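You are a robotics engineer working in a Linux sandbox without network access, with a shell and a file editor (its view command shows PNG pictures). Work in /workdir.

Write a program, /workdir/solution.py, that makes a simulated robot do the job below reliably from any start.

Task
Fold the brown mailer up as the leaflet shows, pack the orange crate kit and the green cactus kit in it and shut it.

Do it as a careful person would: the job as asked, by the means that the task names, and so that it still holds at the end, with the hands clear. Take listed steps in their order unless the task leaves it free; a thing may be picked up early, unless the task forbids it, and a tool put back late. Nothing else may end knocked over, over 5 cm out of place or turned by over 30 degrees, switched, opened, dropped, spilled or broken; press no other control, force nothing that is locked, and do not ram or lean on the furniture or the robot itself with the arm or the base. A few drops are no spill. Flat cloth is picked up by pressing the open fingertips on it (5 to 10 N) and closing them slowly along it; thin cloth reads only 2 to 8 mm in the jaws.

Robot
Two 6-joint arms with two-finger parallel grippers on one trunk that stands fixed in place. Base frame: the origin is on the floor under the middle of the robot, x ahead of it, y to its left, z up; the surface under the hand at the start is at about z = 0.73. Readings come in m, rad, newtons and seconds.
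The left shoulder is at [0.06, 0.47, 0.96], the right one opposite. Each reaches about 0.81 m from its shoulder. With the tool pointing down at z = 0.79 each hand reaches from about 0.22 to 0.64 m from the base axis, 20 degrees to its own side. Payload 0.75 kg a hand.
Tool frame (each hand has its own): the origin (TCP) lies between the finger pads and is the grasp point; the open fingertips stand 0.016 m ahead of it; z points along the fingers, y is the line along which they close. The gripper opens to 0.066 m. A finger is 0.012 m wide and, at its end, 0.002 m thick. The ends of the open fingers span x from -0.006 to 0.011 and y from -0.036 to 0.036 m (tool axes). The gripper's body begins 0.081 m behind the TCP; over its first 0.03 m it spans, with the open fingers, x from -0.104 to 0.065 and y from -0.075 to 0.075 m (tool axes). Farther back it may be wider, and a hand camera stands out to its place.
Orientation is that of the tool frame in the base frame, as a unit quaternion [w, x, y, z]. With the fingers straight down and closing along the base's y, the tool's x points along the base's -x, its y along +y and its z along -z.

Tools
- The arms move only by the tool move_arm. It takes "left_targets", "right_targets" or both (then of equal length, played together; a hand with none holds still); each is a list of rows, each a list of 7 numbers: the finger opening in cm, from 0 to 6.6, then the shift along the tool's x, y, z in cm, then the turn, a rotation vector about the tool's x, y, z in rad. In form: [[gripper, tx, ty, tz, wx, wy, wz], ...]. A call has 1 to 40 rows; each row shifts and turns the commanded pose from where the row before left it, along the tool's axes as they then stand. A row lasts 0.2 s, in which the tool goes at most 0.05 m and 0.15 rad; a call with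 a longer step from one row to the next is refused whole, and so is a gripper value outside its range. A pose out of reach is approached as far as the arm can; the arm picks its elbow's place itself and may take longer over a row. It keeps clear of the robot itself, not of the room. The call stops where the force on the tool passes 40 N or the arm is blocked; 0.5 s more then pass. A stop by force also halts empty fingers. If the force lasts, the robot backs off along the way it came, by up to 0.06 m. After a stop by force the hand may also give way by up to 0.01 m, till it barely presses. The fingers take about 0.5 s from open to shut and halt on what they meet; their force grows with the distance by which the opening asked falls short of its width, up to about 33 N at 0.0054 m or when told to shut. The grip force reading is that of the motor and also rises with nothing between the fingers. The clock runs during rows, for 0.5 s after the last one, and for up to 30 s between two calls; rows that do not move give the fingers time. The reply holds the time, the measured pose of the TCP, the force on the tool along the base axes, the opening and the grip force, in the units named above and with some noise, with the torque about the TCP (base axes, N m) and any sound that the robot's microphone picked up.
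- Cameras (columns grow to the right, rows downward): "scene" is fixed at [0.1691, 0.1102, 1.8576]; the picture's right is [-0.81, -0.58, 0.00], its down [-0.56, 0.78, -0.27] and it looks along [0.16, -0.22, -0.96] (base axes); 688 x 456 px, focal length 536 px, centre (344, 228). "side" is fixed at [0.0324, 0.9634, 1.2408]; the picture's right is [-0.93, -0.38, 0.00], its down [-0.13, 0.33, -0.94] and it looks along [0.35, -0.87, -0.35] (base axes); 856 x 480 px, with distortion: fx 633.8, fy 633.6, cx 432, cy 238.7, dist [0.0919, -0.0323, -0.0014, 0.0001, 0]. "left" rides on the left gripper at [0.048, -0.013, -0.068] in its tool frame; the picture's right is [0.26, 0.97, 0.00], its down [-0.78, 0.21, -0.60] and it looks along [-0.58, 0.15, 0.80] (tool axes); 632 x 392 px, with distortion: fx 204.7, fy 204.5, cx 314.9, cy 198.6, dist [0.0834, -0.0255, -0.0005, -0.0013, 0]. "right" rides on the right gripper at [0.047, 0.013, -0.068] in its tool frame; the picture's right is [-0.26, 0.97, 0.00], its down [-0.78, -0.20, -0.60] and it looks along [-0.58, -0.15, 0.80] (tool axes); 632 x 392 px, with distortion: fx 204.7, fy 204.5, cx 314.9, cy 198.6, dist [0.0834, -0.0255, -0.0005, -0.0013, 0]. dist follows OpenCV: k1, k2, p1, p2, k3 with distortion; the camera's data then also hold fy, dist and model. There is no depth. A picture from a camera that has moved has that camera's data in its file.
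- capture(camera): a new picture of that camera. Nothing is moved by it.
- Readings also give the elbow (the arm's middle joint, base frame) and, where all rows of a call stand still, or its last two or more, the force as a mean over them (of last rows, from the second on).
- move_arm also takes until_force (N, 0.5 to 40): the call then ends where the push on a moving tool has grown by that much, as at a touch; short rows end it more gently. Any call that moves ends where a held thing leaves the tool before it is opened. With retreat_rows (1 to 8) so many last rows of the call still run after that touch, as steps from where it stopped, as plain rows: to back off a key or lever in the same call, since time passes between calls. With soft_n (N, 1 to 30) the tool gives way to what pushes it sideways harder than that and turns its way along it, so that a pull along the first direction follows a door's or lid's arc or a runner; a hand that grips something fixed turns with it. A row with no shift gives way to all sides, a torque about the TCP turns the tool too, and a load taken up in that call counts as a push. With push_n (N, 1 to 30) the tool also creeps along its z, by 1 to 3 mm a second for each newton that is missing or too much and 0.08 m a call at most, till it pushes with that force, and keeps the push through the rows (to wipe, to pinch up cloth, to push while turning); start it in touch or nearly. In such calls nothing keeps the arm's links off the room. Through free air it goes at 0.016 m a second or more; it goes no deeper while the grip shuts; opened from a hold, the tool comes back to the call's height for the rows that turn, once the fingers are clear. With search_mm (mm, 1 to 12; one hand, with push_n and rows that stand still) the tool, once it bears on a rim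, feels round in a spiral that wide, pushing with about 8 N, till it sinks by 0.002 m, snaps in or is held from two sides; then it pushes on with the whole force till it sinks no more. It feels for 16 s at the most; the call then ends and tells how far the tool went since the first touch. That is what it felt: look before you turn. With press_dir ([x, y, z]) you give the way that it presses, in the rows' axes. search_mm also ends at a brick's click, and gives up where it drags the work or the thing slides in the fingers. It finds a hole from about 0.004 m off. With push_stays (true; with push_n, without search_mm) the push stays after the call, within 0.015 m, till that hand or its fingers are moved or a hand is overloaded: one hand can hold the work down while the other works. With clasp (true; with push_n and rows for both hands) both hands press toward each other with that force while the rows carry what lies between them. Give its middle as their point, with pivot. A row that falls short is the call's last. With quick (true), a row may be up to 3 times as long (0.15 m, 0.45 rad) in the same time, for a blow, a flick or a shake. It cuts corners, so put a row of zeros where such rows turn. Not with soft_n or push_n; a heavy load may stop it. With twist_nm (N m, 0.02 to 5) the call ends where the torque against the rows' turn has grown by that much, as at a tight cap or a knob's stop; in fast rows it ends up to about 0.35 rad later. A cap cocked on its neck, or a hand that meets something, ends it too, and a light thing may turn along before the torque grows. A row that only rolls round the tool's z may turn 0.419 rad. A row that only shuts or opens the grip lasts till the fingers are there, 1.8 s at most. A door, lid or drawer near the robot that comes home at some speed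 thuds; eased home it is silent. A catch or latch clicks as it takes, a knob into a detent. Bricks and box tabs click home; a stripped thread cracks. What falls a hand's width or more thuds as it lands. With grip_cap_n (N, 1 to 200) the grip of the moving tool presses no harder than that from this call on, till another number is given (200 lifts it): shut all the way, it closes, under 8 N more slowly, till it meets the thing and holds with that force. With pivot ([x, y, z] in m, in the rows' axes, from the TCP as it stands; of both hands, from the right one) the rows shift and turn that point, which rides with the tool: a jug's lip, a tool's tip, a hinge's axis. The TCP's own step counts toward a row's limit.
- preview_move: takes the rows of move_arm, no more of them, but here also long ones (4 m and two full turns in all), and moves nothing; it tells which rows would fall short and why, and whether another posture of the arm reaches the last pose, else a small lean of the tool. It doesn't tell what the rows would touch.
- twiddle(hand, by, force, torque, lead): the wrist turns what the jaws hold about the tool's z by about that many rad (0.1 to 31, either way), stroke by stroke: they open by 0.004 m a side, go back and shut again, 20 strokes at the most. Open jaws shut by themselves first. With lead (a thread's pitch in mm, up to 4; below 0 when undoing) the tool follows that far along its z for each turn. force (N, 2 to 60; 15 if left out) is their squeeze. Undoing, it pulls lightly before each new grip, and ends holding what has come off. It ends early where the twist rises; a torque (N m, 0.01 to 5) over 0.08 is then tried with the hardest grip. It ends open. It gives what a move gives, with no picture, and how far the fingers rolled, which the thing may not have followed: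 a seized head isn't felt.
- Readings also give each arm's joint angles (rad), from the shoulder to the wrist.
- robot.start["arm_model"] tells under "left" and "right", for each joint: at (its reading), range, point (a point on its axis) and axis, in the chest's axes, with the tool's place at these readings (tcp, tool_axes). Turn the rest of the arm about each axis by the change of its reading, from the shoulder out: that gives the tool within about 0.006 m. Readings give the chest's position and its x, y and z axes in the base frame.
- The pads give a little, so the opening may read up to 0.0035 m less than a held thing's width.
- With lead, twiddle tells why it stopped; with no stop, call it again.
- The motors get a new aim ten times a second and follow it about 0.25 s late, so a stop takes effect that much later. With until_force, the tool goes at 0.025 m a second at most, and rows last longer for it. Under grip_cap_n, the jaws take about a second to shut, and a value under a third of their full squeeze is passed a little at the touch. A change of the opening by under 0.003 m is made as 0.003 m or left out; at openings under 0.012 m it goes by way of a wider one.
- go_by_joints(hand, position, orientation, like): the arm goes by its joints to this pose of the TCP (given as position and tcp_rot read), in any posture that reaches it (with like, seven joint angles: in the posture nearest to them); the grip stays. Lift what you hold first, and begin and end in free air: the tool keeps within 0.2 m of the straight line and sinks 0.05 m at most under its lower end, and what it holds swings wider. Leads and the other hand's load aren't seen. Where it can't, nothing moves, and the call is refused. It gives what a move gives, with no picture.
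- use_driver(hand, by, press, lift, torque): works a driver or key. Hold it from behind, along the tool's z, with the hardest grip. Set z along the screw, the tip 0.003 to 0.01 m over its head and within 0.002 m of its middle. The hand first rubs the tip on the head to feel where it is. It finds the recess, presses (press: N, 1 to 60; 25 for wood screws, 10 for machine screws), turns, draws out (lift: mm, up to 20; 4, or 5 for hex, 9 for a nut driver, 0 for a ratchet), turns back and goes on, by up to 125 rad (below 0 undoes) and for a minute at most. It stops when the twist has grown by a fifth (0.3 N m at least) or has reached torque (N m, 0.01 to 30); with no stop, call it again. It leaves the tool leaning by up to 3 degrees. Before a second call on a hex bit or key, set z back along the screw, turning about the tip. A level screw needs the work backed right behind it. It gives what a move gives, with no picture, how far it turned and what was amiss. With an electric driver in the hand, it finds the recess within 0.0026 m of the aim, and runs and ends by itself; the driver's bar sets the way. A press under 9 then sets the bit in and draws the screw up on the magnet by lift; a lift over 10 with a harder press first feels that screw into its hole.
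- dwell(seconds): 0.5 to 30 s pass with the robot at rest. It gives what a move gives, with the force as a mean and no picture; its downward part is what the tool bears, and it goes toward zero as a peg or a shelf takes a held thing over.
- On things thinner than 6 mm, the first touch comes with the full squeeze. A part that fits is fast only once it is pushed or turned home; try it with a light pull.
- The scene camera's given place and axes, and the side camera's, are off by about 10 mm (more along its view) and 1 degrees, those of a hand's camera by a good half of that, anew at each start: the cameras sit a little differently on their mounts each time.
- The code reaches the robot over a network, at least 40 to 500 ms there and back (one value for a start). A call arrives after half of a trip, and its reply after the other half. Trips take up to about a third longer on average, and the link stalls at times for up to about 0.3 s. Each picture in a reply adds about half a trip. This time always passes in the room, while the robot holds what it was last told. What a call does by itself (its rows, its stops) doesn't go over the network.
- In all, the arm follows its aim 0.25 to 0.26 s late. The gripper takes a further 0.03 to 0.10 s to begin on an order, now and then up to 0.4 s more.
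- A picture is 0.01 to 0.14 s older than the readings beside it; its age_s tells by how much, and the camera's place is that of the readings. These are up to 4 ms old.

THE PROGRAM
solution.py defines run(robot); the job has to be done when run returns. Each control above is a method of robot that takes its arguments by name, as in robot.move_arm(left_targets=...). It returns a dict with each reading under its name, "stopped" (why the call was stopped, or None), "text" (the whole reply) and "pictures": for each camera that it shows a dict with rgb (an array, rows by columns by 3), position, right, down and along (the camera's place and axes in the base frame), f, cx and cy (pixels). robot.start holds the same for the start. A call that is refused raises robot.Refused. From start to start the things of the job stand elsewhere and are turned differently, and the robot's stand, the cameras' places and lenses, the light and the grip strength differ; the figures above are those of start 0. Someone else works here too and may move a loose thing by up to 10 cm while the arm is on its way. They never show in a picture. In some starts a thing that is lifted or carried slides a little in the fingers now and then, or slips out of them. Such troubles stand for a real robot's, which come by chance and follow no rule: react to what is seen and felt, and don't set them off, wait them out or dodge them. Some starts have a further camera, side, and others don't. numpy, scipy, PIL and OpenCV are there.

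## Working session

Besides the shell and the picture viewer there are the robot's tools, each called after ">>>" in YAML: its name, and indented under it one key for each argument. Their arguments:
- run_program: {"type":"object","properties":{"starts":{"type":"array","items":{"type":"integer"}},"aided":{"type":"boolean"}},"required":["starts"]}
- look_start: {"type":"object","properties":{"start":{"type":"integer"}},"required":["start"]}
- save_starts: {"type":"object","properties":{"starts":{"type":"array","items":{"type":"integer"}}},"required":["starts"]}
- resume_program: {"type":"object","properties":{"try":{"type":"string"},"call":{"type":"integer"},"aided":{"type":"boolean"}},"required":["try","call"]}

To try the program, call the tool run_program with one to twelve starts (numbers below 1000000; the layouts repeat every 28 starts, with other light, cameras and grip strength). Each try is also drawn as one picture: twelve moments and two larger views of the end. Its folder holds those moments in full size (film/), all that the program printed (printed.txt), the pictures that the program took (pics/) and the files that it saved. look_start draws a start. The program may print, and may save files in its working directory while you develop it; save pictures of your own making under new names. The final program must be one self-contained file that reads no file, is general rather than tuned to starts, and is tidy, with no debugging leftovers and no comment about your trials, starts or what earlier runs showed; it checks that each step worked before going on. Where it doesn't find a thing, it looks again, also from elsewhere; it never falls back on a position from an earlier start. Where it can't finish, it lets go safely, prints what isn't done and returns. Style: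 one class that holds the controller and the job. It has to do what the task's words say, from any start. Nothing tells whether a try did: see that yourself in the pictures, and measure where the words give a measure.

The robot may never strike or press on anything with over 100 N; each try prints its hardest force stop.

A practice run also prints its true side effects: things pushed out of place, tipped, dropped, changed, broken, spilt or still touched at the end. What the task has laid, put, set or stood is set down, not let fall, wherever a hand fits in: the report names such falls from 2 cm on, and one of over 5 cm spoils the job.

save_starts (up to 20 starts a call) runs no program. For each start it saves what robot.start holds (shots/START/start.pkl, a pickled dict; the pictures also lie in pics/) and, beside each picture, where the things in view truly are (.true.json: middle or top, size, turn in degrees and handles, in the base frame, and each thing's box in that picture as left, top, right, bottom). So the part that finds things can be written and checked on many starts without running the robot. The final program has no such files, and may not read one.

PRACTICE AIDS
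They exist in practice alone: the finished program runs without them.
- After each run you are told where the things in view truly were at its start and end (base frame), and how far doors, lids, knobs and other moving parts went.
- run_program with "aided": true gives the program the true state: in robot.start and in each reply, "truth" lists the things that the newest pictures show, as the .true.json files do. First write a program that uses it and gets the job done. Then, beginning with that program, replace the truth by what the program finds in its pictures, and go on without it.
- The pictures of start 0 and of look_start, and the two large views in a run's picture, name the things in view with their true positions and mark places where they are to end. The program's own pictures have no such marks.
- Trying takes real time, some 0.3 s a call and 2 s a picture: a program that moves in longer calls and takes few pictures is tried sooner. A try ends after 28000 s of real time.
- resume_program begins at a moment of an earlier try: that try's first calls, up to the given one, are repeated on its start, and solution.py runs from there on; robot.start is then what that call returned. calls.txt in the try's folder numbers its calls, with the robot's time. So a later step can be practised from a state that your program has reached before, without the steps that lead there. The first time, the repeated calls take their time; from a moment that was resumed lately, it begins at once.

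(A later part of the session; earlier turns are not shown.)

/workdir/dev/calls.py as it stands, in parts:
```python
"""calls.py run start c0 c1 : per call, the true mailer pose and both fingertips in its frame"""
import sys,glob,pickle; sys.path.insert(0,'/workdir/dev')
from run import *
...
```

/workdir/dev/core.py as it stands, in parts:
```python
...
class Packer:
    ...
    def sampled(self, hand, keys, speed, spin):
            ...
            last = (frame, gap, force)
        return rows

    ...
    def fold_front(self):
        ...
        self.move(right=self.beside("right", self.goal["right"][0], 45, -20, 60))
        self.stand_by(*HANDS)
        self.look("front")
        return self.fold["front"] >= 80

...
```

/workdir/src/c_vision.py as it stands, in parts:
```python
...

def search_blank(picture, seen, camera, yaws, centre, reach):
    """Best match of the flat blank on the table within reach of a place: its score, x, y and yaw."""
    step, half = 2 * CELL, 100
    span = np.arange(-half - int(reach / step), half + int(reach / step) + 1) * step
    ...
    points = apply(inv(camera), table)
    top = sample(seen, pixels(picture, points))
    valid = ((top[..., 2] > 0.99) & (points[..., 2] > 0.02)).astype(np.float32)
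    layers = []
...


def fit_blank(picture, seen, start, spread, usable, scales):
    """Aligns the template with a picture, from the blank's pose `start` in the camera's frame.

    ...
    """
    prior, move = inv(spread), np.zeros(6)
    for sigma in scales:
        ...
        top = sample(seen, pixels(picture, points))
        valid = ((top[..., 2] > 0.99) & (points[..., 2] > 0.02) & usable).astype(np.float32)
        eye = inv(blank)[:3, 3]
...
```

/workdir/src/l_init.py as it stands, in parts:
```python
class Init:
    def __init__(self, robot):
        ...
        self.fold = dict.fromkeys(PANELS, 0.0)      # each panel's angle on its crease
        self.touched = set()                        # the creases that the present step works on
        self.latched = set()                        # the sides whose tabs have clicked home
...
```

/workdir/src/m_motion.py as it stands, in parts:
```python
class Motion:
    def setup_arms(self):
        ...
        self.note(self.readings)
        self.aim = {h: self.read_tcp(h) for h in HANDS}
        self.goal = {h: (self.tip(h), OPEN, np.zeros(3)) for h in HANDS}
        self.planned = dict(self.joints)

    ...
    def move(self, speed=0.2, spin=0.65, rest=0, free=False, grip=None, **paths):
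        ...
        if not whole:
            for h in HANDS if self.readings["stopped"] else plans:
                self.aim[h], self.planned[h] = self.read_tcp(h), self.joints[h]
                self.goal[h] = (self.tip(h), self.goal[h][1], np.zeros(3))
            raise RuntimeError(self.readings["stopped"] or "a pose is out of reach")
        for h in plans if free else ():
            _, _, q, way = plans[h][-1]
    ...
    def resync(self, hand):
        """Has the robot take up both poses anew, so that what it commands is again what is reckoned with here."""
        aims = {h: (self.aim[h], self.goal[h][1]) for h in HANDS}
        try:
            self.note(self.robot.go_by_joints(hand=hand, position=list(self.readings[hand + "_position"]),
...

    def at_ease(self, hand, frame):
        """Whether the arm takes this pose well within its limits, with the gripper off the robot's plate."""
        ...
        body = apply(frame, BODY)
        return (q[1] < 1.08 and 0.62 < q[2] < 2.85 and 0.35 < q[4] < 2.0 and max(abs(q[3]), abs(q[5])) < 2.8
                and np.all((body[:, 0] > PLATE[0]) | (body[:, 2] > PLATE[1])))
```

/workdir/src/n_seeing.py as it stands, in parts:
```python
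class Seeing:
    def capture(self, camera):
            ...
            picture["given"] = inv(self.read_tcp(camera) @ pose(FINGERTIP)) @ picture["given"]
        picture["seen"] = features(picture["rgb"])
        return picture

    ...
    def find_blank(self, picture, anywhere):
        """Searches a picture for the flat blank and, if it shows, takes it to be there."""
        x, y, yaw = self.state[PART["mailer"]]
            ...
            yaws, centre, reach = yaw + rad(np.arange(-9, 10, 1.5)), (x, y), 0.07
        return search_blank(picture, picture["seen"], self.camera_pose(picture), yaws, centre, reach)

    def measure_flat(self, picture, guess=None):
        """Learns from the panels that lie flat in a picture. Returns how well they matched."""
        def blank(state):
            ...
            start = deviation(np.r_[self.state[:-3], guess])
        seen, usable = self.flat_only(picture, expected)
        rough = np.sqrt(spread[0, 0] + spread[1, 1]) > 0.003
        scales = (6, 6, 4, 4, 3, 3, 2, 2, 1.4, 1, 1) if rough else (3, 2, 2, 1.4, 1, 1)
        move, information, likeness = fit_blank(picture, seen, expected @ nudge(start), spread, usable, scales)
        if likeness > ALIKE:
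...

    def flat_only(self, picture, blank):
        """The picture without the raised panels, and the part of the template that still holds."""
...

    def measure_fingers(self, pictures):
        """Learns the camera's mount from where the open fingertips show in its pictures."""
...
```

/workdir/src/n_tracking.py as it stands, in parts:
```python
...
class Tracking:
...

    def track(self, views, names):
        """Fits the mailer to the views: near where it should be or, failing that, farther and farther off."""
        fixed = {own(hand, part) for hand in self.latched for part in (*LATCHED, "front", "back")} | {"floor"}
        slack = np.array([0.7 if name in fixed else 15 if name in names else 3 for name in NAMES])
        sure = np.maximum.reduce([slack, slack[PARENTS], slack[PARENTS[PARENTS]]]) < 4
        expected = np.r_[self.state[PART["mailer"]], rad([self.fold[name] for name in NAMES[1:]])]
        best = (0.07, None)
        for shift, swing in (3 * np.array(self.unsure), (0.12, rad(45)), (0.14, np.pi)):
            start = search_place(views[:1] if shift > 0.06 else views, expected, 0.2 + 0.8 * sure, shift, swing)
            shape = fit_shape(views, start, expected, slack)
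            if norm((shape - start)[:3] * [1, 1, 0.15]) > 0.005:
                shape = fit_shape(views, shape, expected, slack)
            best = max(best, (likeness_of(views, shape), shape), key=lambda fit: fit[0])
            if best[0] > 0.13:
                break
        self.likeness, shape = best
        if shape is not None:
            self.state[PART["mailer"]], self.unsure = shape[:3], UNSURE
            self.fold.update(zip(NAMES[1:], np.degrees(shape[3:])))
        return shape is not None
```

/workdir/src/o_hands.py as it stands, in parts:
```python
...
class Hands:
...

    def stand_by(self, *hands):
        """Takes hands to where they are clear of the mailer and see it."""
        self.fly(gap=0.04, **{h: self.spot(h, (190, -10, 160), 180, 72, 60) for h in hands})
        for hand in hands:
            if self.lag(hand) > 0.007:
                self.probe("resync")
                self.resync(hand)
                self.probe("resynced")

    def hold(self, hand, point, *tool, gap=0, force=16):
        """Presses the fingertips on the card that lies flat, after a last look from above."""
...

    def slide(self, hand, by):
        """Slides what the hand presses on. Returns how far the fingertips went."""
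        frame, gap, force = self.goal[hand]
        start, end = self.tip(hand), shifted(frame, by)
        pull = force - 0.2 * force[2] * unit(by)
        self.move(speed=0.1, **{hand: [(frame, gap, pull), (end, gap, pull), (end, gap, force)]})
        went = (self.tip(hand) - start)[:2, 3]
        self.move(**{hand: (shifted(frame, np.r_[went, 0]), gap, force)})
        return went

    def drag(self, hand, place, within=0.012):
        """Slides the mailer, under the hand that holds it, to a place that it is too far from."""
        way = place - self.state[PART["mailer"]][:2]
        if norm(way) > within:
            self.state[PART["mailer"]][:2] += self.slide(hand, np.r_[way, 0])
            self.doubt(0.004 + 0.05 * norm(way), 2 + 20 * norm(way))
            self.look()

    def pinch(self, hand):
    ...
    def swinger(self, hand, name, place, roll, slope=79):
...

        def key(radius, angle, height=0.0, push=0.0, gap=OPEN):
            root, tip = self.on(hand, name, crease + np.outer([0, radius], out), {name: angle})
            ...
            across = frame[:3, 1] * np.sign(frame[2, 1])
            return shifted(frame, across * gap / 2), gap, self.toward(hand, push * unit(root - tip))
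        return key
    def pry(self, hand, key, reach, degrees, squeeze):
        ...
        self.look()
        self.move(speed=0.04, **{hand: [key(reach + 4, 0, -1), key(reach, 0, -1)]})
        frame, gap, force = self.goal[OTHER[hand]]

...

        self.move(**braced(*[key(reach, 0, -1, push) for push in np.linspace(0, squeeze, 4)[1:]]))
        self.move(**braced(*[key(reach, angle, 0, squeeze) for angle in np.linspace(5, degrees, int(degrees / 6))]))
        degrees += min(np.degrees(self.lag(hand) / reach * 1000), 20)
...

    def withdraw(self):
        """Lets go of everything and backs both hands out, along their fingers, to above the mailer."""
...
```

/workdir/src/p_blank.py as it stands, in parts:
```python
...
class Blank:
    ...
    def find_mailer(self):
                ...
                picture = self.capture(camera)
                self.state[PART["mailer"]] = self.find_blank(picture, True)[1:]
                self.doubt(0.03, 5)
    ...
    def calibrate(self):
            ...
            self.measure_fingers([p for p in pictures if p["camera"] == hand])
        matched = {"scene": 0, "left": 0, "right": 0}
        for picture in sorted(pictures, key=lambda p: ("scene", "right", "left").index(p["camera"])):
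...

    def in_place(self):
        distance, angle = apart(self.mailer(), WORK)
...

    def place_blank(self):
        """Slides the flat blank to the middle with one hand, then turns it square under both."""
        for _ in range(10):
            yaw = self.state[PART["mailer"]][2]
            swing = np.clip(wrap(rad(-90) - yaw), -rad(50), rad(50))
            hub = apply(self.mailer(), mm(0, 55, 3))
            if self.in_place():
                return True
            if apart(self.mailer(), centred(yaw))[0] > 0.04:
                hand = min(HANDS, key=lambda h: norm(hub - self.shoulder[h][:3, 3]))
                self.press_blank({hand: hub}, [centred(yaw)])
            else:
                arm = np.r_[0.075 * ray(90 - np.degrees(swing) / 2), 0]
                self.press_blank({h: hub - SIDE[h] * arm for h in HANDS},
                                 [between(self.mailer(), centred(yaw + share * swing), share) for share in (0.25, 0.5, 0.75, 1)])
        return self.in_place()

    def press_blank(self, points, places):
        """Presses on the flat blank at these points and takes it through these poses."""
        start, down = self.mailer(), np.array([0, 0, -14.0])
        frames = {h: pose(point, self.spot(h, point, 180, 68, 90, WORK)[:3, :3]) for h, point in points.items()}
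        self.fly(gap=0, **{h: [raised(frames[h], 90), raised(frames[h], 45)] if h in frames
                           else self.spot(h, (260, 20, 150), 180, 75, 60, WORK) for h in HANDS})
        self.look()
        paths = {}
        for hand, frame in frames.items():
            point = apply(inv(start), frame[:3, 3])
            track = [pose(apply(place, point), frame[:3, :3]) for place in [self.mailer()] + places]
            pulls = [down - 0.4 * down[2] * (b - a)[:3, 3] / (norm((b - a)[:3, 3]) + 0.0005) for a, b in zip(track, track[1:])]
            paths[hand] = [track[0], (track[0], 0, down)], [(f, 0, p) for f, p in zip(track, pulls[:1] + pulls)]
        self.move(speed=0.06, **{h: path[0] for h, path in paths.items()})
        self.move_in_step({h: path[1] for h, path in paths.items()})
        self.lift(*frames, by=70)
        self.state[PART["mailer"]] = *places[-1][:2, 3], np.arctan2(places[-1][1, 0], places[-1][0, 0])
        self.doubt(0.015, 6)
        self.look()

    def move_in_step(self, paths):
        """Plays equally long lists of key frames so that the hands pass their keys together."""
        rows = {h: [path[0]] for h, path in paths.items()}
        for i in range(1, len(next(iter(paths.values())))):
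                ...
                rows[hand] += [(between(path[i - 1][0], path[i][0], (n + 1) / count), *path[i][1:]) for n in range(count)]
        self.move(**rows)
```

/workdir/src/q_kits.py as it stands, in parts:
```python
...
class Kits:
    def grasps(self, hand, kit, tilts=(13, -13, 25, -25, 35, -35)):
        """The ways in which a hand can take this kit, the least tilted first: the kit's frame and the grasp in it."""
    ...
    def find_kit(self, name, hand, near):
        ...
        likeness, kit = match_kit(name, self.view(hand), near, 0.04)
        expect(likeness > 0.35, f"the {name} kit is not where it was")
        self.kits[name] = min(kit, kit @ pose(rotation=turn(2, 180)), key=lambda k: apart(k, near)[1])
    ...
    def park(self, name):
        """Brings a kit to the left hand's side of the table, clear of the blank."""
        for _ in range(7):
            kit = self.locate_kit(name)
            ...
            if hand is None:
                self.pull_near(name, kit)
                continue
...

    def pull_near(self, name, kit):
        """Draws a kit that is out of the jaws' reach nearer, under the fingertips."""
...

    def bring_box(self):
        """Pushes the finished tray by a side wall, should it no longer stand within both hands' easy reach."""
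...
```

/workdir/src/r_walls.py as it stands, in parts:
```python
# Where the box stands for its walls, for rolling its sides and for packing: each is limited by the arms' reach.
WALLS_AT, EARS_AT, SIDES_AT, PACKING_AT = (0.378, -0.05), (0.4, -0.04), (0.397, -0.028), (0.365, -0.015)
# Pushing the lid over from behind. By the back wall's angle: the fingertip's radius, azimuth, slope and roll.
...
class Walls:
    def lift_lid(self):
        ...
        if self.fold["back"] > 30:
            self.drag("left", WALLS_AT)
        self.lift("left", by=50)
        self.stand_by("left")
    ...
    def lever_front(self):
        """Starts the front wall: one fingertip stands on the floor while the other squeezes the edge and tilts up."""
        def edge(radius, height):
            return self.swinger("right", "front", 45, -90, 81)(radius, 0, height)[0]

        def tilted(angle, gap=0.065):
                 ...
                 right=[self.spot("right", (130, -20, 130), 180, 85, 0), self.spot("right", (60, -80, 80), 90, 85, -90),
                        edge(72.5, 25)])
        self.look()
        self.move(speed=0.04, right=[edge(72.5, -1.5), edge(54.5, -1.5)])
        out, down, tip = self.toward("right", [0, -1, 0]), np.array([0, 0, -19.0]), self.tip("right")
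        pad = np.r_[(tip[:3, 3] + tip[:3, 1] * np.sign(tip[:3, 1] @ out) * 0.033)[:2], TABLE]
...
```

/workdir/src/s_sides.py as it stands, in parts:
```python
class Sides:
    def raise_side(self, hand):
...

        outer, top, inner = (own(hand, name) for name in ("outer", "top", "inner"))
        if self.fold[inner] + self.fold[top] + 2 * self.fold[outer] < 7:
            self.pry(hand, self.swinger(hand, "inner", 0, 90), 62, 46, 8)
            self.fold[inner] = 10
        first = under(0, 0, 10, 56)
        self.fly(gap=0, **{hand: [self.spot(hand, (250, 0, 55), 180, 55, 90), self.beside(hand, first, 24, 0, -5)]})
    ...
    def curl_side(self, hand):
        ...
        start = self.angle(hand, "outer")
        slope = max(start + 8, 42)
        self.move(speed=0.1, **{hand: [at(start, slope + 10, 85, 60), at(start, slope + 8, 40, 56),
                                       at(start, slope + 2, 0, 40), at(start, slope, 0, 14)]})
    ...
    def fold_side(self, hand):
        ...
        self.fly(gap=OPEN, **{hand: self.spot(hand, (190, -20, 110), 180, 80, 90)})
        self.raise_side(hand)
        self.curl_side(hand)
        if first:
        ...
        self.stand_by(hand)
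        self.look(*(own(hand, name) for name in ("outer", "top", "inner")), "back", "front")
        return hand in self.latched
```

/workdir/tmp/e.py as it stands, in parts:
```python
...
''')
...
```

```bash
cd /workdir && cp -r src src_110 && cat dev/ed.py && cat > /tmp/e1.py <<'EOF'
import sys; sys.path.insert(0,'/workdir/dev')
from ed import *
# ---- motion
sub('m_motion.py',
('''            for h in HANDS if self.readings["stopped"] else plans:
                self.aim[h], self.planned[h] = self.read_tcp(h), self.joints[h]
                self.goal[h] = (self.tip(h), self.goal[h][1], np.zeros(3))
            raise RuntimeError(self.readings["stopped"] or "a pose is out of reach")
''','''            stopped = self.readings["stopped"]
            for h in HANDS if stopped else plans:
                if not stopped:
                    self.resync(h)
                self.aim[h], self.planned[h] = self.read_tcp(h), self.joints[h]
                self.goal[h] = (self.tip(h), self.goal[h][1], np.zeros(3))
            raise RuntimeError(stopped or "a pose is out of reach")
'''),
('''        """Has the robot take up both poses anew, so that what it commands is again what is reckoned with here."""
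        aims = {h: (self.aim[h], self.goal[h][1]) for h in HANDS}
''','''        """Has the robot take up a hand's pose anew, so that what it commands is again what is reckoned with here."""
'''),
('''        self.aim = {h: self.read_tcp(h) for h in HANDS}
        self.play([aims], HANDS, None)
''','''        self.aim[hand] = self.read_tcp(hand)
'''),
('''    def at_ease(self, hand, frame):''','''    def at_ease(self, hand, frame, bend=0.35):'''),
('''0.35 < q[4] < 2.0''','''bend < q[4] < 2.0'''),
)
open('/workdir/src/m_motion.py','a').write('''
    def reaching(self, hand, point, roll, steepest):
        """The steepest pose, pointing away from the shoulder, that takes the fingertips to a point; or None."""
        x, y, _ = point - self.shoulder[hand][:3, 3]
        frames = (pose(point, facing(np.degrees(np.arctan2(y, x)), slope, roll * SIDE[hand]))
                  for slope in range(steepest, 44, -2))
        return next((frame for frame in frames if self.at_ease(hand, frame, 0.2)), None)
''')
# ---- hands
sub('o_hands.py',
('''                self.resync(hand)
                self.probe("resynced")
''','''                self.resync(hand)
                self.move(**{hand: self.goal[hand]})
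                self.probe("resynced")
'''))
cut('o_hands.py','    def slide(','    def drag(','''    def slide(self, hand, by):
        """Slides what the hand presses on, with a lighter touch and making up for what friction holds back.

        Returns how far the fingertips went.
        """
        frame, gap, force = self.goal[hand]
        start, end, pull = self.tip(hand), shifted(frame, by), 12 * (0.3 * unit(by) - [0, 0, 1])
        self.move(speed=0.1, **{hand: [(frame, gap, pull), (end, gap, pull)]})
        for _ in range(2):
            short = (by - (self.tip(hand) - start)[:3, 3]) * [1, 1, 0]
            if norm(short) > 0.003:
                end = shifted(end, np.clip(short, -0.012, 0.012))
                self.move(speed=0.05, **{hand: (end, gap, pull)})
        went = (self.tip(hand) - start)[:2, 3]
        self.move(**{hand: (shifted(frame, np.r_[went, 0]), gap, force)})
        return went

''')
sub('o_hands.py',
('''        self.move(speed=0.04, **{hand: [key(reach + 4, 0, -1), key(reach, 0, -1)]})
''','''        self.move(speed=0.04, **{hand: [key(reach + 4, 0), key(reach + 4, 0, down=9)]})
'''),
('''        self.move(**braced(*[key(reach, 0, -1, push) for push in np.linspace(0, squeeze, 4)[1:]]))
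''','''        self.move(**braced(*[key(reach, 0, push=share * squeeze, down=7 - 3 * share) for share in (0.25, 0.5, 0.75, 1)]))
        self.probe("squeezed")
'''),
('''push=0.0, gap=OPEN):''','''push=0.0, gap=OPEN, down=0.0):'''),
('''self.toward(hand, push * unit(root - tip))''','''self.toward(hand, push * unit(root - tip) - [0, 0, down])'''))
src=open('/workdir/src/o_hands.py').read()
src=src[:src.index('    def withdraw(')]+'''    def try_move(self, **paths):
        """A move that need not get all the way. Returns whether it did."""
        try:
            self.move(**paths)
        except RuntimeError as error:
            self.probe(f"cut short: {error}")
            return False
        return True

    def withdraw(self):
        """Lets go of everything and backs both hands out, along their fingers, to above the mailer."""
        self.on_rim.clear()
        if self.held:
            self.put_away()
        self.try_move(**{h: self.tip(h) for h in HANDS})
        gaps = {h: min(max(self.goal[h][1], self.readings[h + "_finger_gap"] + 0.008), OPEN) for h in HANDS}
        self.try_move(rest=2, **{h: (self.goal[h][0], gaps[h]) for h in HANDS})
        for hand in sorted(HANDS, key=lambda h: -self.tip(h)[2, 3]):
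            frame = self.goal[hand][0]
            here = apply(inv(self.mailer()), frame[:3, 3])
            if abs(here[0]) < 0.17 or here[2] < 0.1:
                back = np.clip((0.11 - here[2]) / max(-frame[2, 2], 0.1), 0.05, 0.11)
                frame = frame @ pose([0, 0, -back])
                frame = shifted(frame, [0, 0, max(TABLE + 0.11 - frame[2, 3], 0)])
                self.try_move(speed=0.1, **{hand: frame})
            self.try_move(**{hand: shifted(frame, [0, -SIDE[hand] * 0.06, 0.02])})
        self.stand_by(*HANDS, frame=self.mailer() if apart(self.mailer(), WORK)[1] < 0.3 and
                      apart(self.mailer(), WORK)[0] < 0.08 else WORK)
'''
open('/workdir/src/o_hands.py','w').write(src)
sub('o_hands.py',
('''    def stand_by(self, *hands):
        """Takes hands to where they are clear of the mailer and see it."""
        self.fly(gap=0.04, **{h: self.spot(h, (190, -10, 160), 180, 72, 60) for h in hands})
''','''    def stand_by(self, *hands):
        """Takes hands to where they are clear of the mailer and see it."""
        distance, angle = apart(self.mailer(), WORK)
        frame = self.mailer() if distance < 0.09 and angle < 0.35 else WORK
        self.fly(gap=0.04, **{h: self.spot(h, (190, -10, 160), 180, 72, 60, frame) for h in hands})
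'''),
('''        self.stand_by(*HANDS, frame=self.mailer() if apart(self.mailer(), WORK)[1] < 0.3 and
                      apart(self.mailer(), WORK)[0] < 0.08 else WORK)
''','''        self.stand_by(*HANDS)
'''))
# ---- seeing
cut('n_seeing.py','    def flat_only(','    def measure_fingers(','')
sub('n_seeing.py',
('''        seen, usable = self.flat_only(picture, expected)
''',''),
('''fit_blank(picture, seen, expected @ nudge(start), spread, usable, scales)''','''fit_blank(picture, expected @ nudge(start), spread, scales)'''),
('''Learns from the panels that lie flat in a picture. Returns how well they matched.''','''Learns from a picture of the flat blank. Returns how well it matched.'''),
('''search_blank(picture, picture["seen"], self''','''search_blank(picture, self'''),
('''"""Searches a picture for the flat blank and, if it shows, takes it to be there."""''','''"""Searches a picture for the flat blank, all over the table or near where it should be: its x, y and yaw."""'''),
('''yaws, centre, reach)

    def measure_flat''','''yaws, centre, reach)[1:]

    def measure_flat'''),
('''        picture["seen"] = features(picture["rgb"])
''',''))
sub('c_vision.py',
('def search_blank(picture, seen, camera,','def search_blank(picture, camera,'),
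('''    top = sample(seen, pixels(picture, points))
    valid = ((top[..., 2] > 0.99) & (points[..., 2] > 0.02)).astype''','''    top = sample(features(picture["rgb"]), pixels(picture, points))
    valid = ((top[..., 2] > 0.99) & (points[..., 2] > 0.02)).astype'''),
('def fit_blank(picture, seen, start, spread, usable, scales)','def fit_blank(picture, start, spread, scales)'),
('prior, move = inv(spread), np.zeros(6)','seen, prior, move = features(picture["rgb"]), inv(spread), np.zeros(6)'),
(' & usable)',')'))
sub('p_blank.py',('self.find_blank(picture, True)[1:]','self.find_blank(picture, True)'))
cut('p_blank.py','        matched = {"scene": 0','    def in_place(','''        matched = []
        pictures.sort(key=lambda p: ("scene", "right", "left").index(p["camera"]))
        for again in (False, True):
            for picture in [p for p in pictures if "used" not in p]:
                guess = self.find_blank(picture, False) if again or picture["camera"] not in matched else None
                likeness = self.measure_flat(picture, guess)
                self.note_down(f"{picture['camera'][0]}{likeness:.2f}")
                if likeness > ALIKE:
                    picture["used"] = True
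                    matched.append(picture["camera"])
        self.probe("calibrated")
        return min(map(matched.count, HANDS)) >= 3

''')
EOF
python3 /tmp/e1.py && grep -n '"seen"\|painted' src/*.py; sed -n '/^def with_edges/,/^def /p;/^def fit_shape/,/^def /p;/^def likeness_of/,$p' src/d_edges.py; grep -n "^UNSURE\|^NAMES\|^LATCHED\|^PARENTS" src/*.py
```

```text
def sub(p,*pairs):
    p=p if p.startswith('/') else '/workdir/src/'+p; s=open(p).read()
    for a,b in pairs:
        assert s.count(a)==1,(p,a,s.count(a)); s=s.replace(a,b)
    open(p,'w').write(s)
def cut(p,a,b,new):
    p=p if p.startswith('/') else '/workdir/src/'+p; s=open(p).read(); i=s.index(a); j=s.index(b,i+1) if b else len(s)
    open(p,'w').write(s[:i]+new+s[j:])
src/b_mailer.py:69:def painted(outlines):
src/b_mailer.py:96:    card = painted([panel[3] for panel in PANELS.values()] + slits)
src/b_mailer.py:97:    crease = blur(painted(creases), 1)
src/b_mailer.py:98:    return card + 0.5 * crease, -0.12 * crease - 0.5 * painted(slots + slits)
src/d_edges.py:4:LABELS = np.argmax([painted([panel[3]]) for panel in PANELS.values()] + [np.full(GRID.shape[:2], 0.4)], 0)
src/d_edges.py:90:    sharp = edge_maps(view["seen"]) * view["free"]
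src/e_labels.py:3:# Its top face, painted in patches: from and to in shares of its width, then of its length, and the colour.
def with_edges(view):
    """A view with its edges, sharp and softened, and with how far its camera may be off."""
    width, slack = (2.2, mm(1.2, 1.2, 1.2, 4, 4, 4)) if view["camera"] in HANDS else (1.0, mm(0.8, 0.8, 0.8, 0.1, 0.1, 0.1))
    sharp = edge_maps(view["seen"]) * view["free"]
    soft = [np.minimum(blur(plane, width) * 2.5 * width, 1) for plane in sharp]
    soft = np.array([(plane - 0.7 * blur(plane, 6) - 0.1) * view["free"] for plane in soft])
    return dict(view, sharp=sharp, soft=soft, width=width, slack=slack)


def look_up(maps, at, normal=None):
def likeness_of(views, shape):
    """How much better than by chance a shape's edges show in the views."""
    frames, size, found = shape_frames(shape[None]), 20, 0
    for view in views:
        chosen = shown(view, shape)
        at, normal, worth = project(view, frames, chosen)
        size += np.sum(worth * look_up(view["free"], at))
        found += np.sum(worth * look_up(view["soft"], at, normal))
    return found / size


def fit_shape(views, shape, expected, slack):
def fit_shape(views, shape, expected, slack):
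    """From about the right place, finds the creases one by one from the floor outward, then fits all together."""
    """From about the right place, finds the creases one by one from the floor outward, then fits all together."""
    spread, shape = np.r_[0.02, 0.02, 0.2, rad(slack[1:])], np.r_[shape[:3], expected[3:]]
    spread, shape = np.r_[0.02, 0.02, 0.2, rad(slack[1:])], np.r_[shape[:3], expected[3:]]
    for again in (False, True):
    for again in (False, True):
        for number in np.flatnonzero(slack > 1):
        for number in np.flatnonzero(slack > 1):
            angles = np.arange(*RANGE[NAMES[number].split()[-1]], 1.5)
            angles = np.arange(*RANGE[NAMES[number].split()[-1]], 1.5)
            off = (angles - np.degrees(expected[2 + number])) / slack[number]
            off = (angles - np.degrees(expected[2 + number])) / slack[number]
            near = (np.abs(off) < np.abs(off).min() + 5) | (slack[number] > 4)
            near = (np.abs(off) < np.abs(off).min() + 5) | (slack[number] > 4)
            trust = (PARENTS == number) * np.where(again | (slack < 4), 1, 0.2) + np.eye(len(NAMES))[number]
            trust = (PARENTS == number) * np.where(again | (slack < 4), 1, 0.2) + np.eye(len(NAMES))[number]
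            shape = search_angle(views, shape, number, rad(angles[near]), surprise(off[near]), trust)
            shape = search_angle(views, shape, number, rad(angles[near]), surprise(off[near]), trust)
        if not again:
        if not again:
            shape = search_place(views, shape, np.ones(len(NAMES)), 0.0081, rad(4))
            shape = search_place(views, shape, np.ones(len(NAMES)), 0.0081, rad(4))
        shape = refine(views, shape, expected, spread, (1.2, 1, 0.8, 0.6) if again else (1.4, 1.2))
        shape = refine(views, shape, expected, spread, (1.2, 1, 0.8, 0.6) if again else (1.4, 1.2))
    return shape
    return shape
src/b_mailer.py:34:LATCHED = {"outer": 90, "top": 80, "inner": 99, "front ear": 89.5, "back ear": 89.5}     # a finished side
src/b_mailer.py:35:UNSURE = (0.004, rad(2.5))           # how far the mailer may have crept between two looks
src/d_edges.py:3:NAMES = list(PANELS)
src/d_edges.py:5:PARENTS = np.array([NAMES.index(parent or "floor") for parent, *_ in PANELS.values()])
```

```bash
cd /workdir && cat > /tmp/e2.py <<'EOF'
import sys; sys.path.insert(0,'/workdir/dev')
from ed import *
sub('d_edges.py',('edge_maps(view["seen"])','edge_maps(features(view["rgb"]))'))
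sub('l_init.py',('''        self.touched = set() ''','''        self.last_seen = dict(self.fold)
        self.flat = {own(hand, name) for hand in HANDS for name in SIDE_FLAP}       # the side flaps not yet lifted
        self.touched = set() '''))
sub('b_mailer.py',('''UNSURE = ''','''SIDE_FLAP = ("outer", "top", "inner")
UNSURE = '''))
cut('n_tracking.py','    def track(',None,'''    def track(self, views, names):
        """Fits the mailer to the views: near where it should be or, failing that, farther and farther off.

        If the named creases were to be bent, it is also tried whether they have stayed as they were.
        """
        def fit(start, fold):
            expected = np.r_[place, rad([fold[name] for name in NAMES[1:]])]
            shape = fit_shape(views, start, expected, slack)
            if norm((shape - start)[:3] * [1, 1, 0.15]) > 0.005:
                shape = fit_shape(views, shape, expected, slack)
            return likeness_of(views, shape), shape

        fixed = {own(hand, part) for hand in self.latched for part in (*LATCHED, "front", "back")} | self.flat
        slack = np.array([0.7 if name in fixed | {"floor"} else 15 if name in names else 3 for name in NAMES])
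        sure = np.maximum.reduce([slack, slack[PARENTS], slack[PARENTS[PARENTS]]]) < 4
        place = self.state[PART["mailer"]]
        hoped = np.r_[place, rad([self.fold[name] for name in NAMES[1:]])]
        best = (0.07, None)
        for shift, swing in (3 * np.array(self.unsure), (0.12, rad(45)), (0.14, np.pi)):
            start = search_place(views[:1] if shift > 0.06 else views, hoped, 0.2 + 0.8 * sure, shift, swing)
            fits = [best, fit(start, self.fold)]
            if any(abs(self.fold[name] - self.last_seen[name]) > 15 for name in names):
                likeness, shape = fit(start, self.last_seen)
                self.note_down(f"hoped {fits[1][0]:.2f} unchanged {likeness:.2f}")
                fits.append((likeness - 0.03, shape))
            best = max(fits, key=lambda one: one[0])
            if best[0] > 0.13:
                break
        self.likeness, shape = best
        if shape is not None:
            self.state[PART["mailer"]], self.unsure = shape[:3], UNSURE
            self.fold.update(dict(zip(NAMES[1:], np.degrees(shape[3:]))) | dict.fromkeys(self.flat, 0.0))
            self.last_seen = dict(self.fold)
        return shape is not None
''')
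# ---- blank
cut('p_blank.py','    def place_blank(','    def move_in_step(','''    def place_blank(self):
        """Slides the flat blank to the middle with one hand, then turns it square under both."""
        for _ in range(12):
            if self.in_place():
                return True
            yaw, hub = self.state[PART["mailer"]][2], apply(self.mailer(), mm(0, 55, 3))
            if apart(self.mailer(), centred(yaw))[0] > 0.04:
                hand = min(HANDS, key=lambda h: norm(hub - self.shoulder[h][:3, 3]))
                plans = [({hand: hub}, 0, share) for share in (1, 0.7, 0.4)]
            else:
                swing = np.clip(wrap(rad(-90) - yaw), -rad(50), rad(50))
                plans = [({h: hub + np.r_[mm(-30, 20) - SIDE[h] * 0.066 * ray(90 - np.degrees(share * swing) / 2), 0]
                           for h in HANDS}, swing, share) for share in (1, 0.7, 0.4)]
            expect(any(self.press_blank(*plan) for plan in plans), "the blank is out of reach")
        return self.in_place()

    def press_blank(self, points, swing, share):
        """Presses on the flat blank at these points and takes it a share of the way to the middle, turning it.

        Returns whether the hands reach that far.
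        """
        def tracks():
            return {h: [self.reaching(h, apply(place @ inv(start), point), 90, 90 if len(points) == 1 else 80)
                        for place in [self.mailer()] + places] for h, point in points.items()}

        def in_reach():
            return all(frame is not None for track in tracks().values() for frame in track)

        start, yaw, down = self.mailer(), self.state[PART["mailer"]][2], np.array([0, 0, -10.0])
        places = [between(start, centred(yaw + part * swing), part) for part in share * np.arange(1, 5) / 4]
        if not in_reach():
            return False
        self.fly(gap=0, **{h: [raised(tracks()[h][0], height) for height in (90, 45)] if h in points
                           else self.spot(h, (260, 20, 150), 180, 75, 60, WORK) for h in HANDS})
        self.look()
        if in_reach() and self.try_move(speed=0.06, **{h: [t[0], (t[0], 0, down)] for h, t in tracks().items()}):
            paths = {}
            for hand, track in tracks().items():
                track = [shifted(frame, [0, 0, (self.tip(hand) - track[0])[2, 3]]) for frame in track]
                pulls = [down + 5 * (b - a)[:3, 3] / (norm((b - a)[:3, 3]) + 0.0005) for a, b in zip(track, track[1:])]
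                paths[hand] = [(frame, 0, pull) for frame, pull in zip(track, pulls[:1] + pulls)]
            if self.try_move(**self.in_step(paths)):
                self.state[PART["mailer"]] = *places[-1][:2, 3], yaw + share * swing
        self.lift(*points, by=70)
        self.doubt(0.015, 9)
        self.look()
        return True

''')
sub('p_blank.py',('''    def move_in_step(self, paths):
        """Plays equally long lists of key frames so that the hands pass their keys together."""''','''    @staticmethod
    def in_step(paths):
        """Cuts equally long lists of key frames into rows so that the hands pass their keys together."""'''),
('''        self.move(**rows)''','''        return rows'''))
# ---- kits
cut('q_kits.py','    def pull_near(','    def bring_box(','''    def rake(self, name, kit):
        """Draws a kit that the jaws cannot reach nearer: the fingertips hook behind it, toward its near end."""
        def paths(kit):
            behind, along = (axis * np.sign(axis @ away) for axis in kit[:3, :2].T)
            for aside, end in ((0, 0.1), (0, 0.3), (0.5, 0.3), (0.8, 0.3), (1, 0.3)):
                touch = kit[:3, 3] + behind * width / 2 - along * length * end + mm(0, 0, 7)
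                way = behind - aside * away * (behind @ away)
                points = [touch + way * min(0.023 / (way @ behind), 0.06 / norm(way)), touch]
                points += [touch - unit(behind + [1, 0, 0]) * far for far in (0.025, 0.05)]
                frames = [self.reaching(hand, point, -90, 74) for point in points]
                if all(frame is not None for frame in frames):
                    yield frames

        def best(kit):
            frames = max(paths(kit), key=lambda frames: min(-frames[0][2, 2], 0.86), default=None)
            expect(frames is not None, f"the {name} kit is out of reach")
            return frames

        hand, (length, width, *_) = min(HANDS, key=lambda h: norm((kit - self.shoulder[h])[:2, 3])), KITS[name]
        away = unit((kit - self.shoulder[hand])[:3, 3] * [1, 1, 0])
        view = pose(kit[:3, 3], best(kit)[0][:3, :3]) @ pose(mm(0, 0, -90))
        self.fly(gap=OPEN, rest=1, **{hand: [raised(view, 50), view]})
        frames = best(self.find_kit(name, hand, kit))
        self.fly(gap=0, **{hand: raised(frames[0], 40)})
        self.move(speed=0.06, **{hand: frames})
        self.move(speed=0.1, **{hand: [between(frames[-1], frames[-2], 0.4), raised(frames[-2], 40), raised(frames[-1], 110)]})
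        self.step_aside(hand)

''')
sub('q_kits.py',('self.pull_near(name, kit)','self.rake(name, kit)'),('tilts=(13, -13, 25, -25, 35, -35)','tilts=(13, -13, 25, -25)'),
('expect(likeness > 0.35,','expect(likeness > 0.28,'),('for _ in range(7):','for _ in range(9):'))
# ---- walls
sub('r_walls.py',
('''        self.move(speed=0.04, right=[edge(72.5, -1.5), edge(54.5, -1.5)])
''','''        self.move(speed=0.04, right=[edge(72.5), edge(72.5, down=9), edge(70, push=2, down=5), edge(55, push=3, down=5)])
        self.probe("at edge")
'''),
('''        def edge(radius, height):
            return self.swinger("right", "front", 45, -90, 81)(radius, 0, height)[0]
''','''        def edge(radius, height=0, **force):
            return self.swinger("right", "front", 45, -90, 81)(radius, 0, height, **force)
'''),
('edge(72.5, 25)])','edge(72.5, 25)[0]])'),
('''            self.drag("left", WALLS_AT)
        self.lift''','''            self.drag("left", WALLS_AT, 0.006)
        self.lift'''),
('(0.378, -0.05)','(0.387, -0.05)'))
sub('s_sides.py',
('''        outer, top, inner = (own(hand, name) for name in ("outer", "top", "inner"))
        if self.fold[inner] + self.fold[top] + 2 * self.fold[outer] < 7:
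            self.pry(hand, self.swinger(hand, "inner", 0, 90), 62, 46, 8)
            self.fold[inner] = 10
''','''        outer, top, inner = flap = [own(hand, name) for name in SIDE_FLAP]
        self.pry(hand, self.swinger(hand, "inner", 0, 90), 62, 46, 8)
        self.flat -= set(flap)
        self.touched.update(flap)
        self.fold[inner] = 10
'''),
('''        self.raise_side(hand)
''','''        if self.angle(hand, "outer") < 18:
            self.raise_side(hand)
        else:
            self.fly(gap=0.057, **{hand: self.spot(hand, (255, -10, 90), 180, 50, 90)})
'''),
('''        slope = max(start + 8, 42)
''','''        slope = np.clip(start + max(self.angle(hand, "top") + self.angle(hand, "inner") - 22, 8), 42, 75)
'''),
('''self.look(*(own(hand, name) for name in ("outer", "top", "inner")), "back", "front")''','''self.look(*(own(hand, name) for name in SIDE_FLAP), "back", "front")'''))
EOF
python3 /tmp/e2.py && python3 dev/build.py && cat > dev/cal.py <<'EOF'
"""cal.py run start step : replays the first calibration of that step offline"""
import sys,glob,pickle; sys.path.insert(0,'/workdir/dev')
from run import *
run,start,step=sys.argv[1:4]
d=glob.glob(f'/workdir/runs/{int(run):03d}_start{start}')[0]
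log,pics=pickle.load(open(d+'/log.pkl','rb'))
P=[p for p in pics if p['step']==int(step) and 'calibrate' in p['where']][:13]
class C(Packer):
    def fly(s,**k): pass
    def capture(s,c):
        p=dict(P.pop(0)); p['rgb']=cv2.imread(d+'/'+p['file'])[:,:,::-1].copy(); p['given']=given_pose(p)
        if c in HANDS: p['given']=inv(p['tcp'][c]@pose(FINGERTIP))@p['given']; p['joints']=p['joints'][c]
        return p
    def note_down(s,t): print(t,end=' ')
s=C.__new__(C); s.__dict__.update(pickle.load(open(sorted(glob.glob(d+f'/ck_{int(step):02d}_*'),key=lambda f:float(f[:-4].split('_')[-1]))[0],'rb')))
t=time.time(); print(s.calibrate(),f'{time.time()-t:.0f}s'); m=s.truth['brown mailer']
print('  gauge',(s.state[-3:-1]-m['centre'][:2])*1000,*[s.state[PART[h]][:6]*1000 for h in HANDS])
EOF
for a in "150 1" "150 4" "153 4" "140 4" "161 4"; do python3 dev/cal.py 110 $a; done
```

```text
s0.46 r0.31 r0.16 r0.33 r0.18 r0.47 r0.73 l0.27 l-0.03 l-0.01 l0.00 l-0.08 l0.37 r0.16 r0.17 l0.11 l0.36 l0.28 l0.44 True 5s
  gauge [ 3.3 -3.8] [  34.8    1.2   -2.1 -129.5  -15.   -21.8] [ -5.9   0.6   2.8 -14.7 -15.3  41.8]
s0.36 r0.45 r0.25 r0.37 r0.37 r0.40 r0.58 l0.34 l0.28 l0.35 l0.44 l0.38 l0.53 True 3s
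  gauge [ 3.3 -4.8] [  32.6    0.4    0.7 -132.7  -18.6  -20.4] [ -6.6  -2.    6.  -16.3 -16.7  44.5]
s0.37 r0.55 r0.27 r0.41 r0.34 r0.40 r0.55 l0.47 l0.41 l0.52 l0.50 l0.45 l0.60 True 3s
  gauge [-4.4 -0.8] [  2.9  -1.6   3.5 -10.6  38.9  -5.6] [-0.1 -0.6  0.9 10.5 17.7 -5.8]
s0.20 r0.75 r0.50 r0.60 r0.46 r0.68 r0.67 l0.55 l0.41 l0.53 l0.60 l0.46 l0.52 s0.19 True 4s
  gauge [8.8 6.7] [-8.3 -4.2  1.1 62.9 -3.9  5.1] [ -1.9  -4.4   0.8  58.6 -57.7  -9.9]
s0.32 r0.57 r0.30 r0.44 r0.40 r0.61 r0.53 l0.47 l0.37 l0.41 l0.60 l0.48 l0.49 True 3s
  gauge [-0.5 -1.4] [ 12.5  -2.9  -4.6 -50.6  23.1 -85.2] [  0.7  -2.8  -1.5 -10.   12.8  19.6]
```

```bash
cd /workdir && ls && wc -l src/*.py && cat dev/dry.py && cat dev/DR
```

```text
dev
pics
runs
shots
solution.py
src
src_110
start0
tmp
   125 src/a_base.py
   102 src/b_mailer.py
   129 src/c_vision.py
   212 src/d_edges.py
    62 src/e_labels.py
    17 src/l_init.py
   147 src/m_motion.py
    93 src/n_seeing.py
    75 src/n_tracking.py
   187 src/o_hands.py
   119 src/p_blank.py
   178 src/q_kits.py
   187 src/r_walls.py
   216 src/s_sides.py
   100 src/v_lid.py
    65 src/x_job.py
  2014 total
"""dry run of the whole job: python3 dev/dry.py start first last"""
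import sys,os,json,glob; sys.path.insert(0,'/workdir/dev')
from geo import *
import traceback
import core; core.match_kit=lambda n,v,a,r:(0,a)
class D(Dry,Packer):
    def grip(s,h,g,cap=200):
        s.goal[h]=(s.goal[h][0],g,s.goal[h][2]); s.heard+='click' if s.clicky else ''
        s.readings[h+'_finger_gap']=g if g else .009 if traceback.extract_stack()[-2].name=="clamp_side" else s.width if cap<50 else .002; return s.readings[h+'_finger_gap']
    clicky=False; width=.009
    def tamp(s,h): s.clicky=True; Packer.tamp(s,h); s.clicky=False
    def look(s,*n): return [None]*3
    def lag(s,h): return 0
    def locate_kit(s,n): s.width=KITS[n][1]; return s.kits[n]
    def find_kit(s,n,h,near): return near
    def packed(s,n): return True
    def pull_near(s,n,k):
        Packer.pull_near(s,n,k); s.kits[n]=pose([*s.goal[s.last][0][:2,3],TABLE],k[:3,:3]); print('   pulled',n)
    def slide(s,h,by): s.last=h; return Packer.slide(s,h,by)
    def calibrate(s):
        for l,r in zip(*map(s.viewpoints,HANDS)): s.fly(gap=OPEN,left=l,right=r)
        print('   views',[int((s.viewpoints(h)[0]-s.spot(h,*VIEWS[0],WORK))[1,3]*1000) for h in HANDS],int((s.mailer()-WORK)[1,3]*1000))
        return True
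    def find_mailer(s): s.step_aside(*HANDS); return True
    def withdraw(s): raise SystemExit('withdraw')
    def probe(s,t):
        if 'mishap' in t: print(t)
for n in map(int,sys.argv[1].split(',')):
    d=D(R0(n)); d.verbose=bool(os.environ.get('V'))
    T={t['name']:t for f in glob.glob(f'/workdir/shots/{n}/pics/*.true.json') for t in json.load(open(f))['things']}
    m=T['brown mailer']; d.begin(*m['centre'][:2],m['yaw'])
    for k in KITS:
        t=next(t for a,t in T.items() if a.startswith(k)); d.kits[k]=pose([*t['centre'][:2],TABLE],turn(2,t['yaw']-90))
    for i,(what,*step) in enumerate(d.steps()):
        if int(sys.argv[2])<=i<=int(sys.argv[3]):
            r=d.rows; d.attempt(what,*step); print(f'== {n}: {i} {what} {(d.rows-r)*.2:.0f}s')
    if os.environ.get('SHOW'): d.show(*map(int,os.environ['SHOW'].split(',')))
#!/bin/bash
# DR layout first last pattern : dry run, only serious lines (or lines matching pattern)
cd /workdir; dev/DRY $1 $2 $3 2>&1 | grep -E "REACH|LIM|SING|Error|Traceback|line |==|cmd ([0-9]|1[0-3]|-[0-9]+)( |$)|table=-|plate=-${4:+|$4}" | cut -c1-${W:-130}
```

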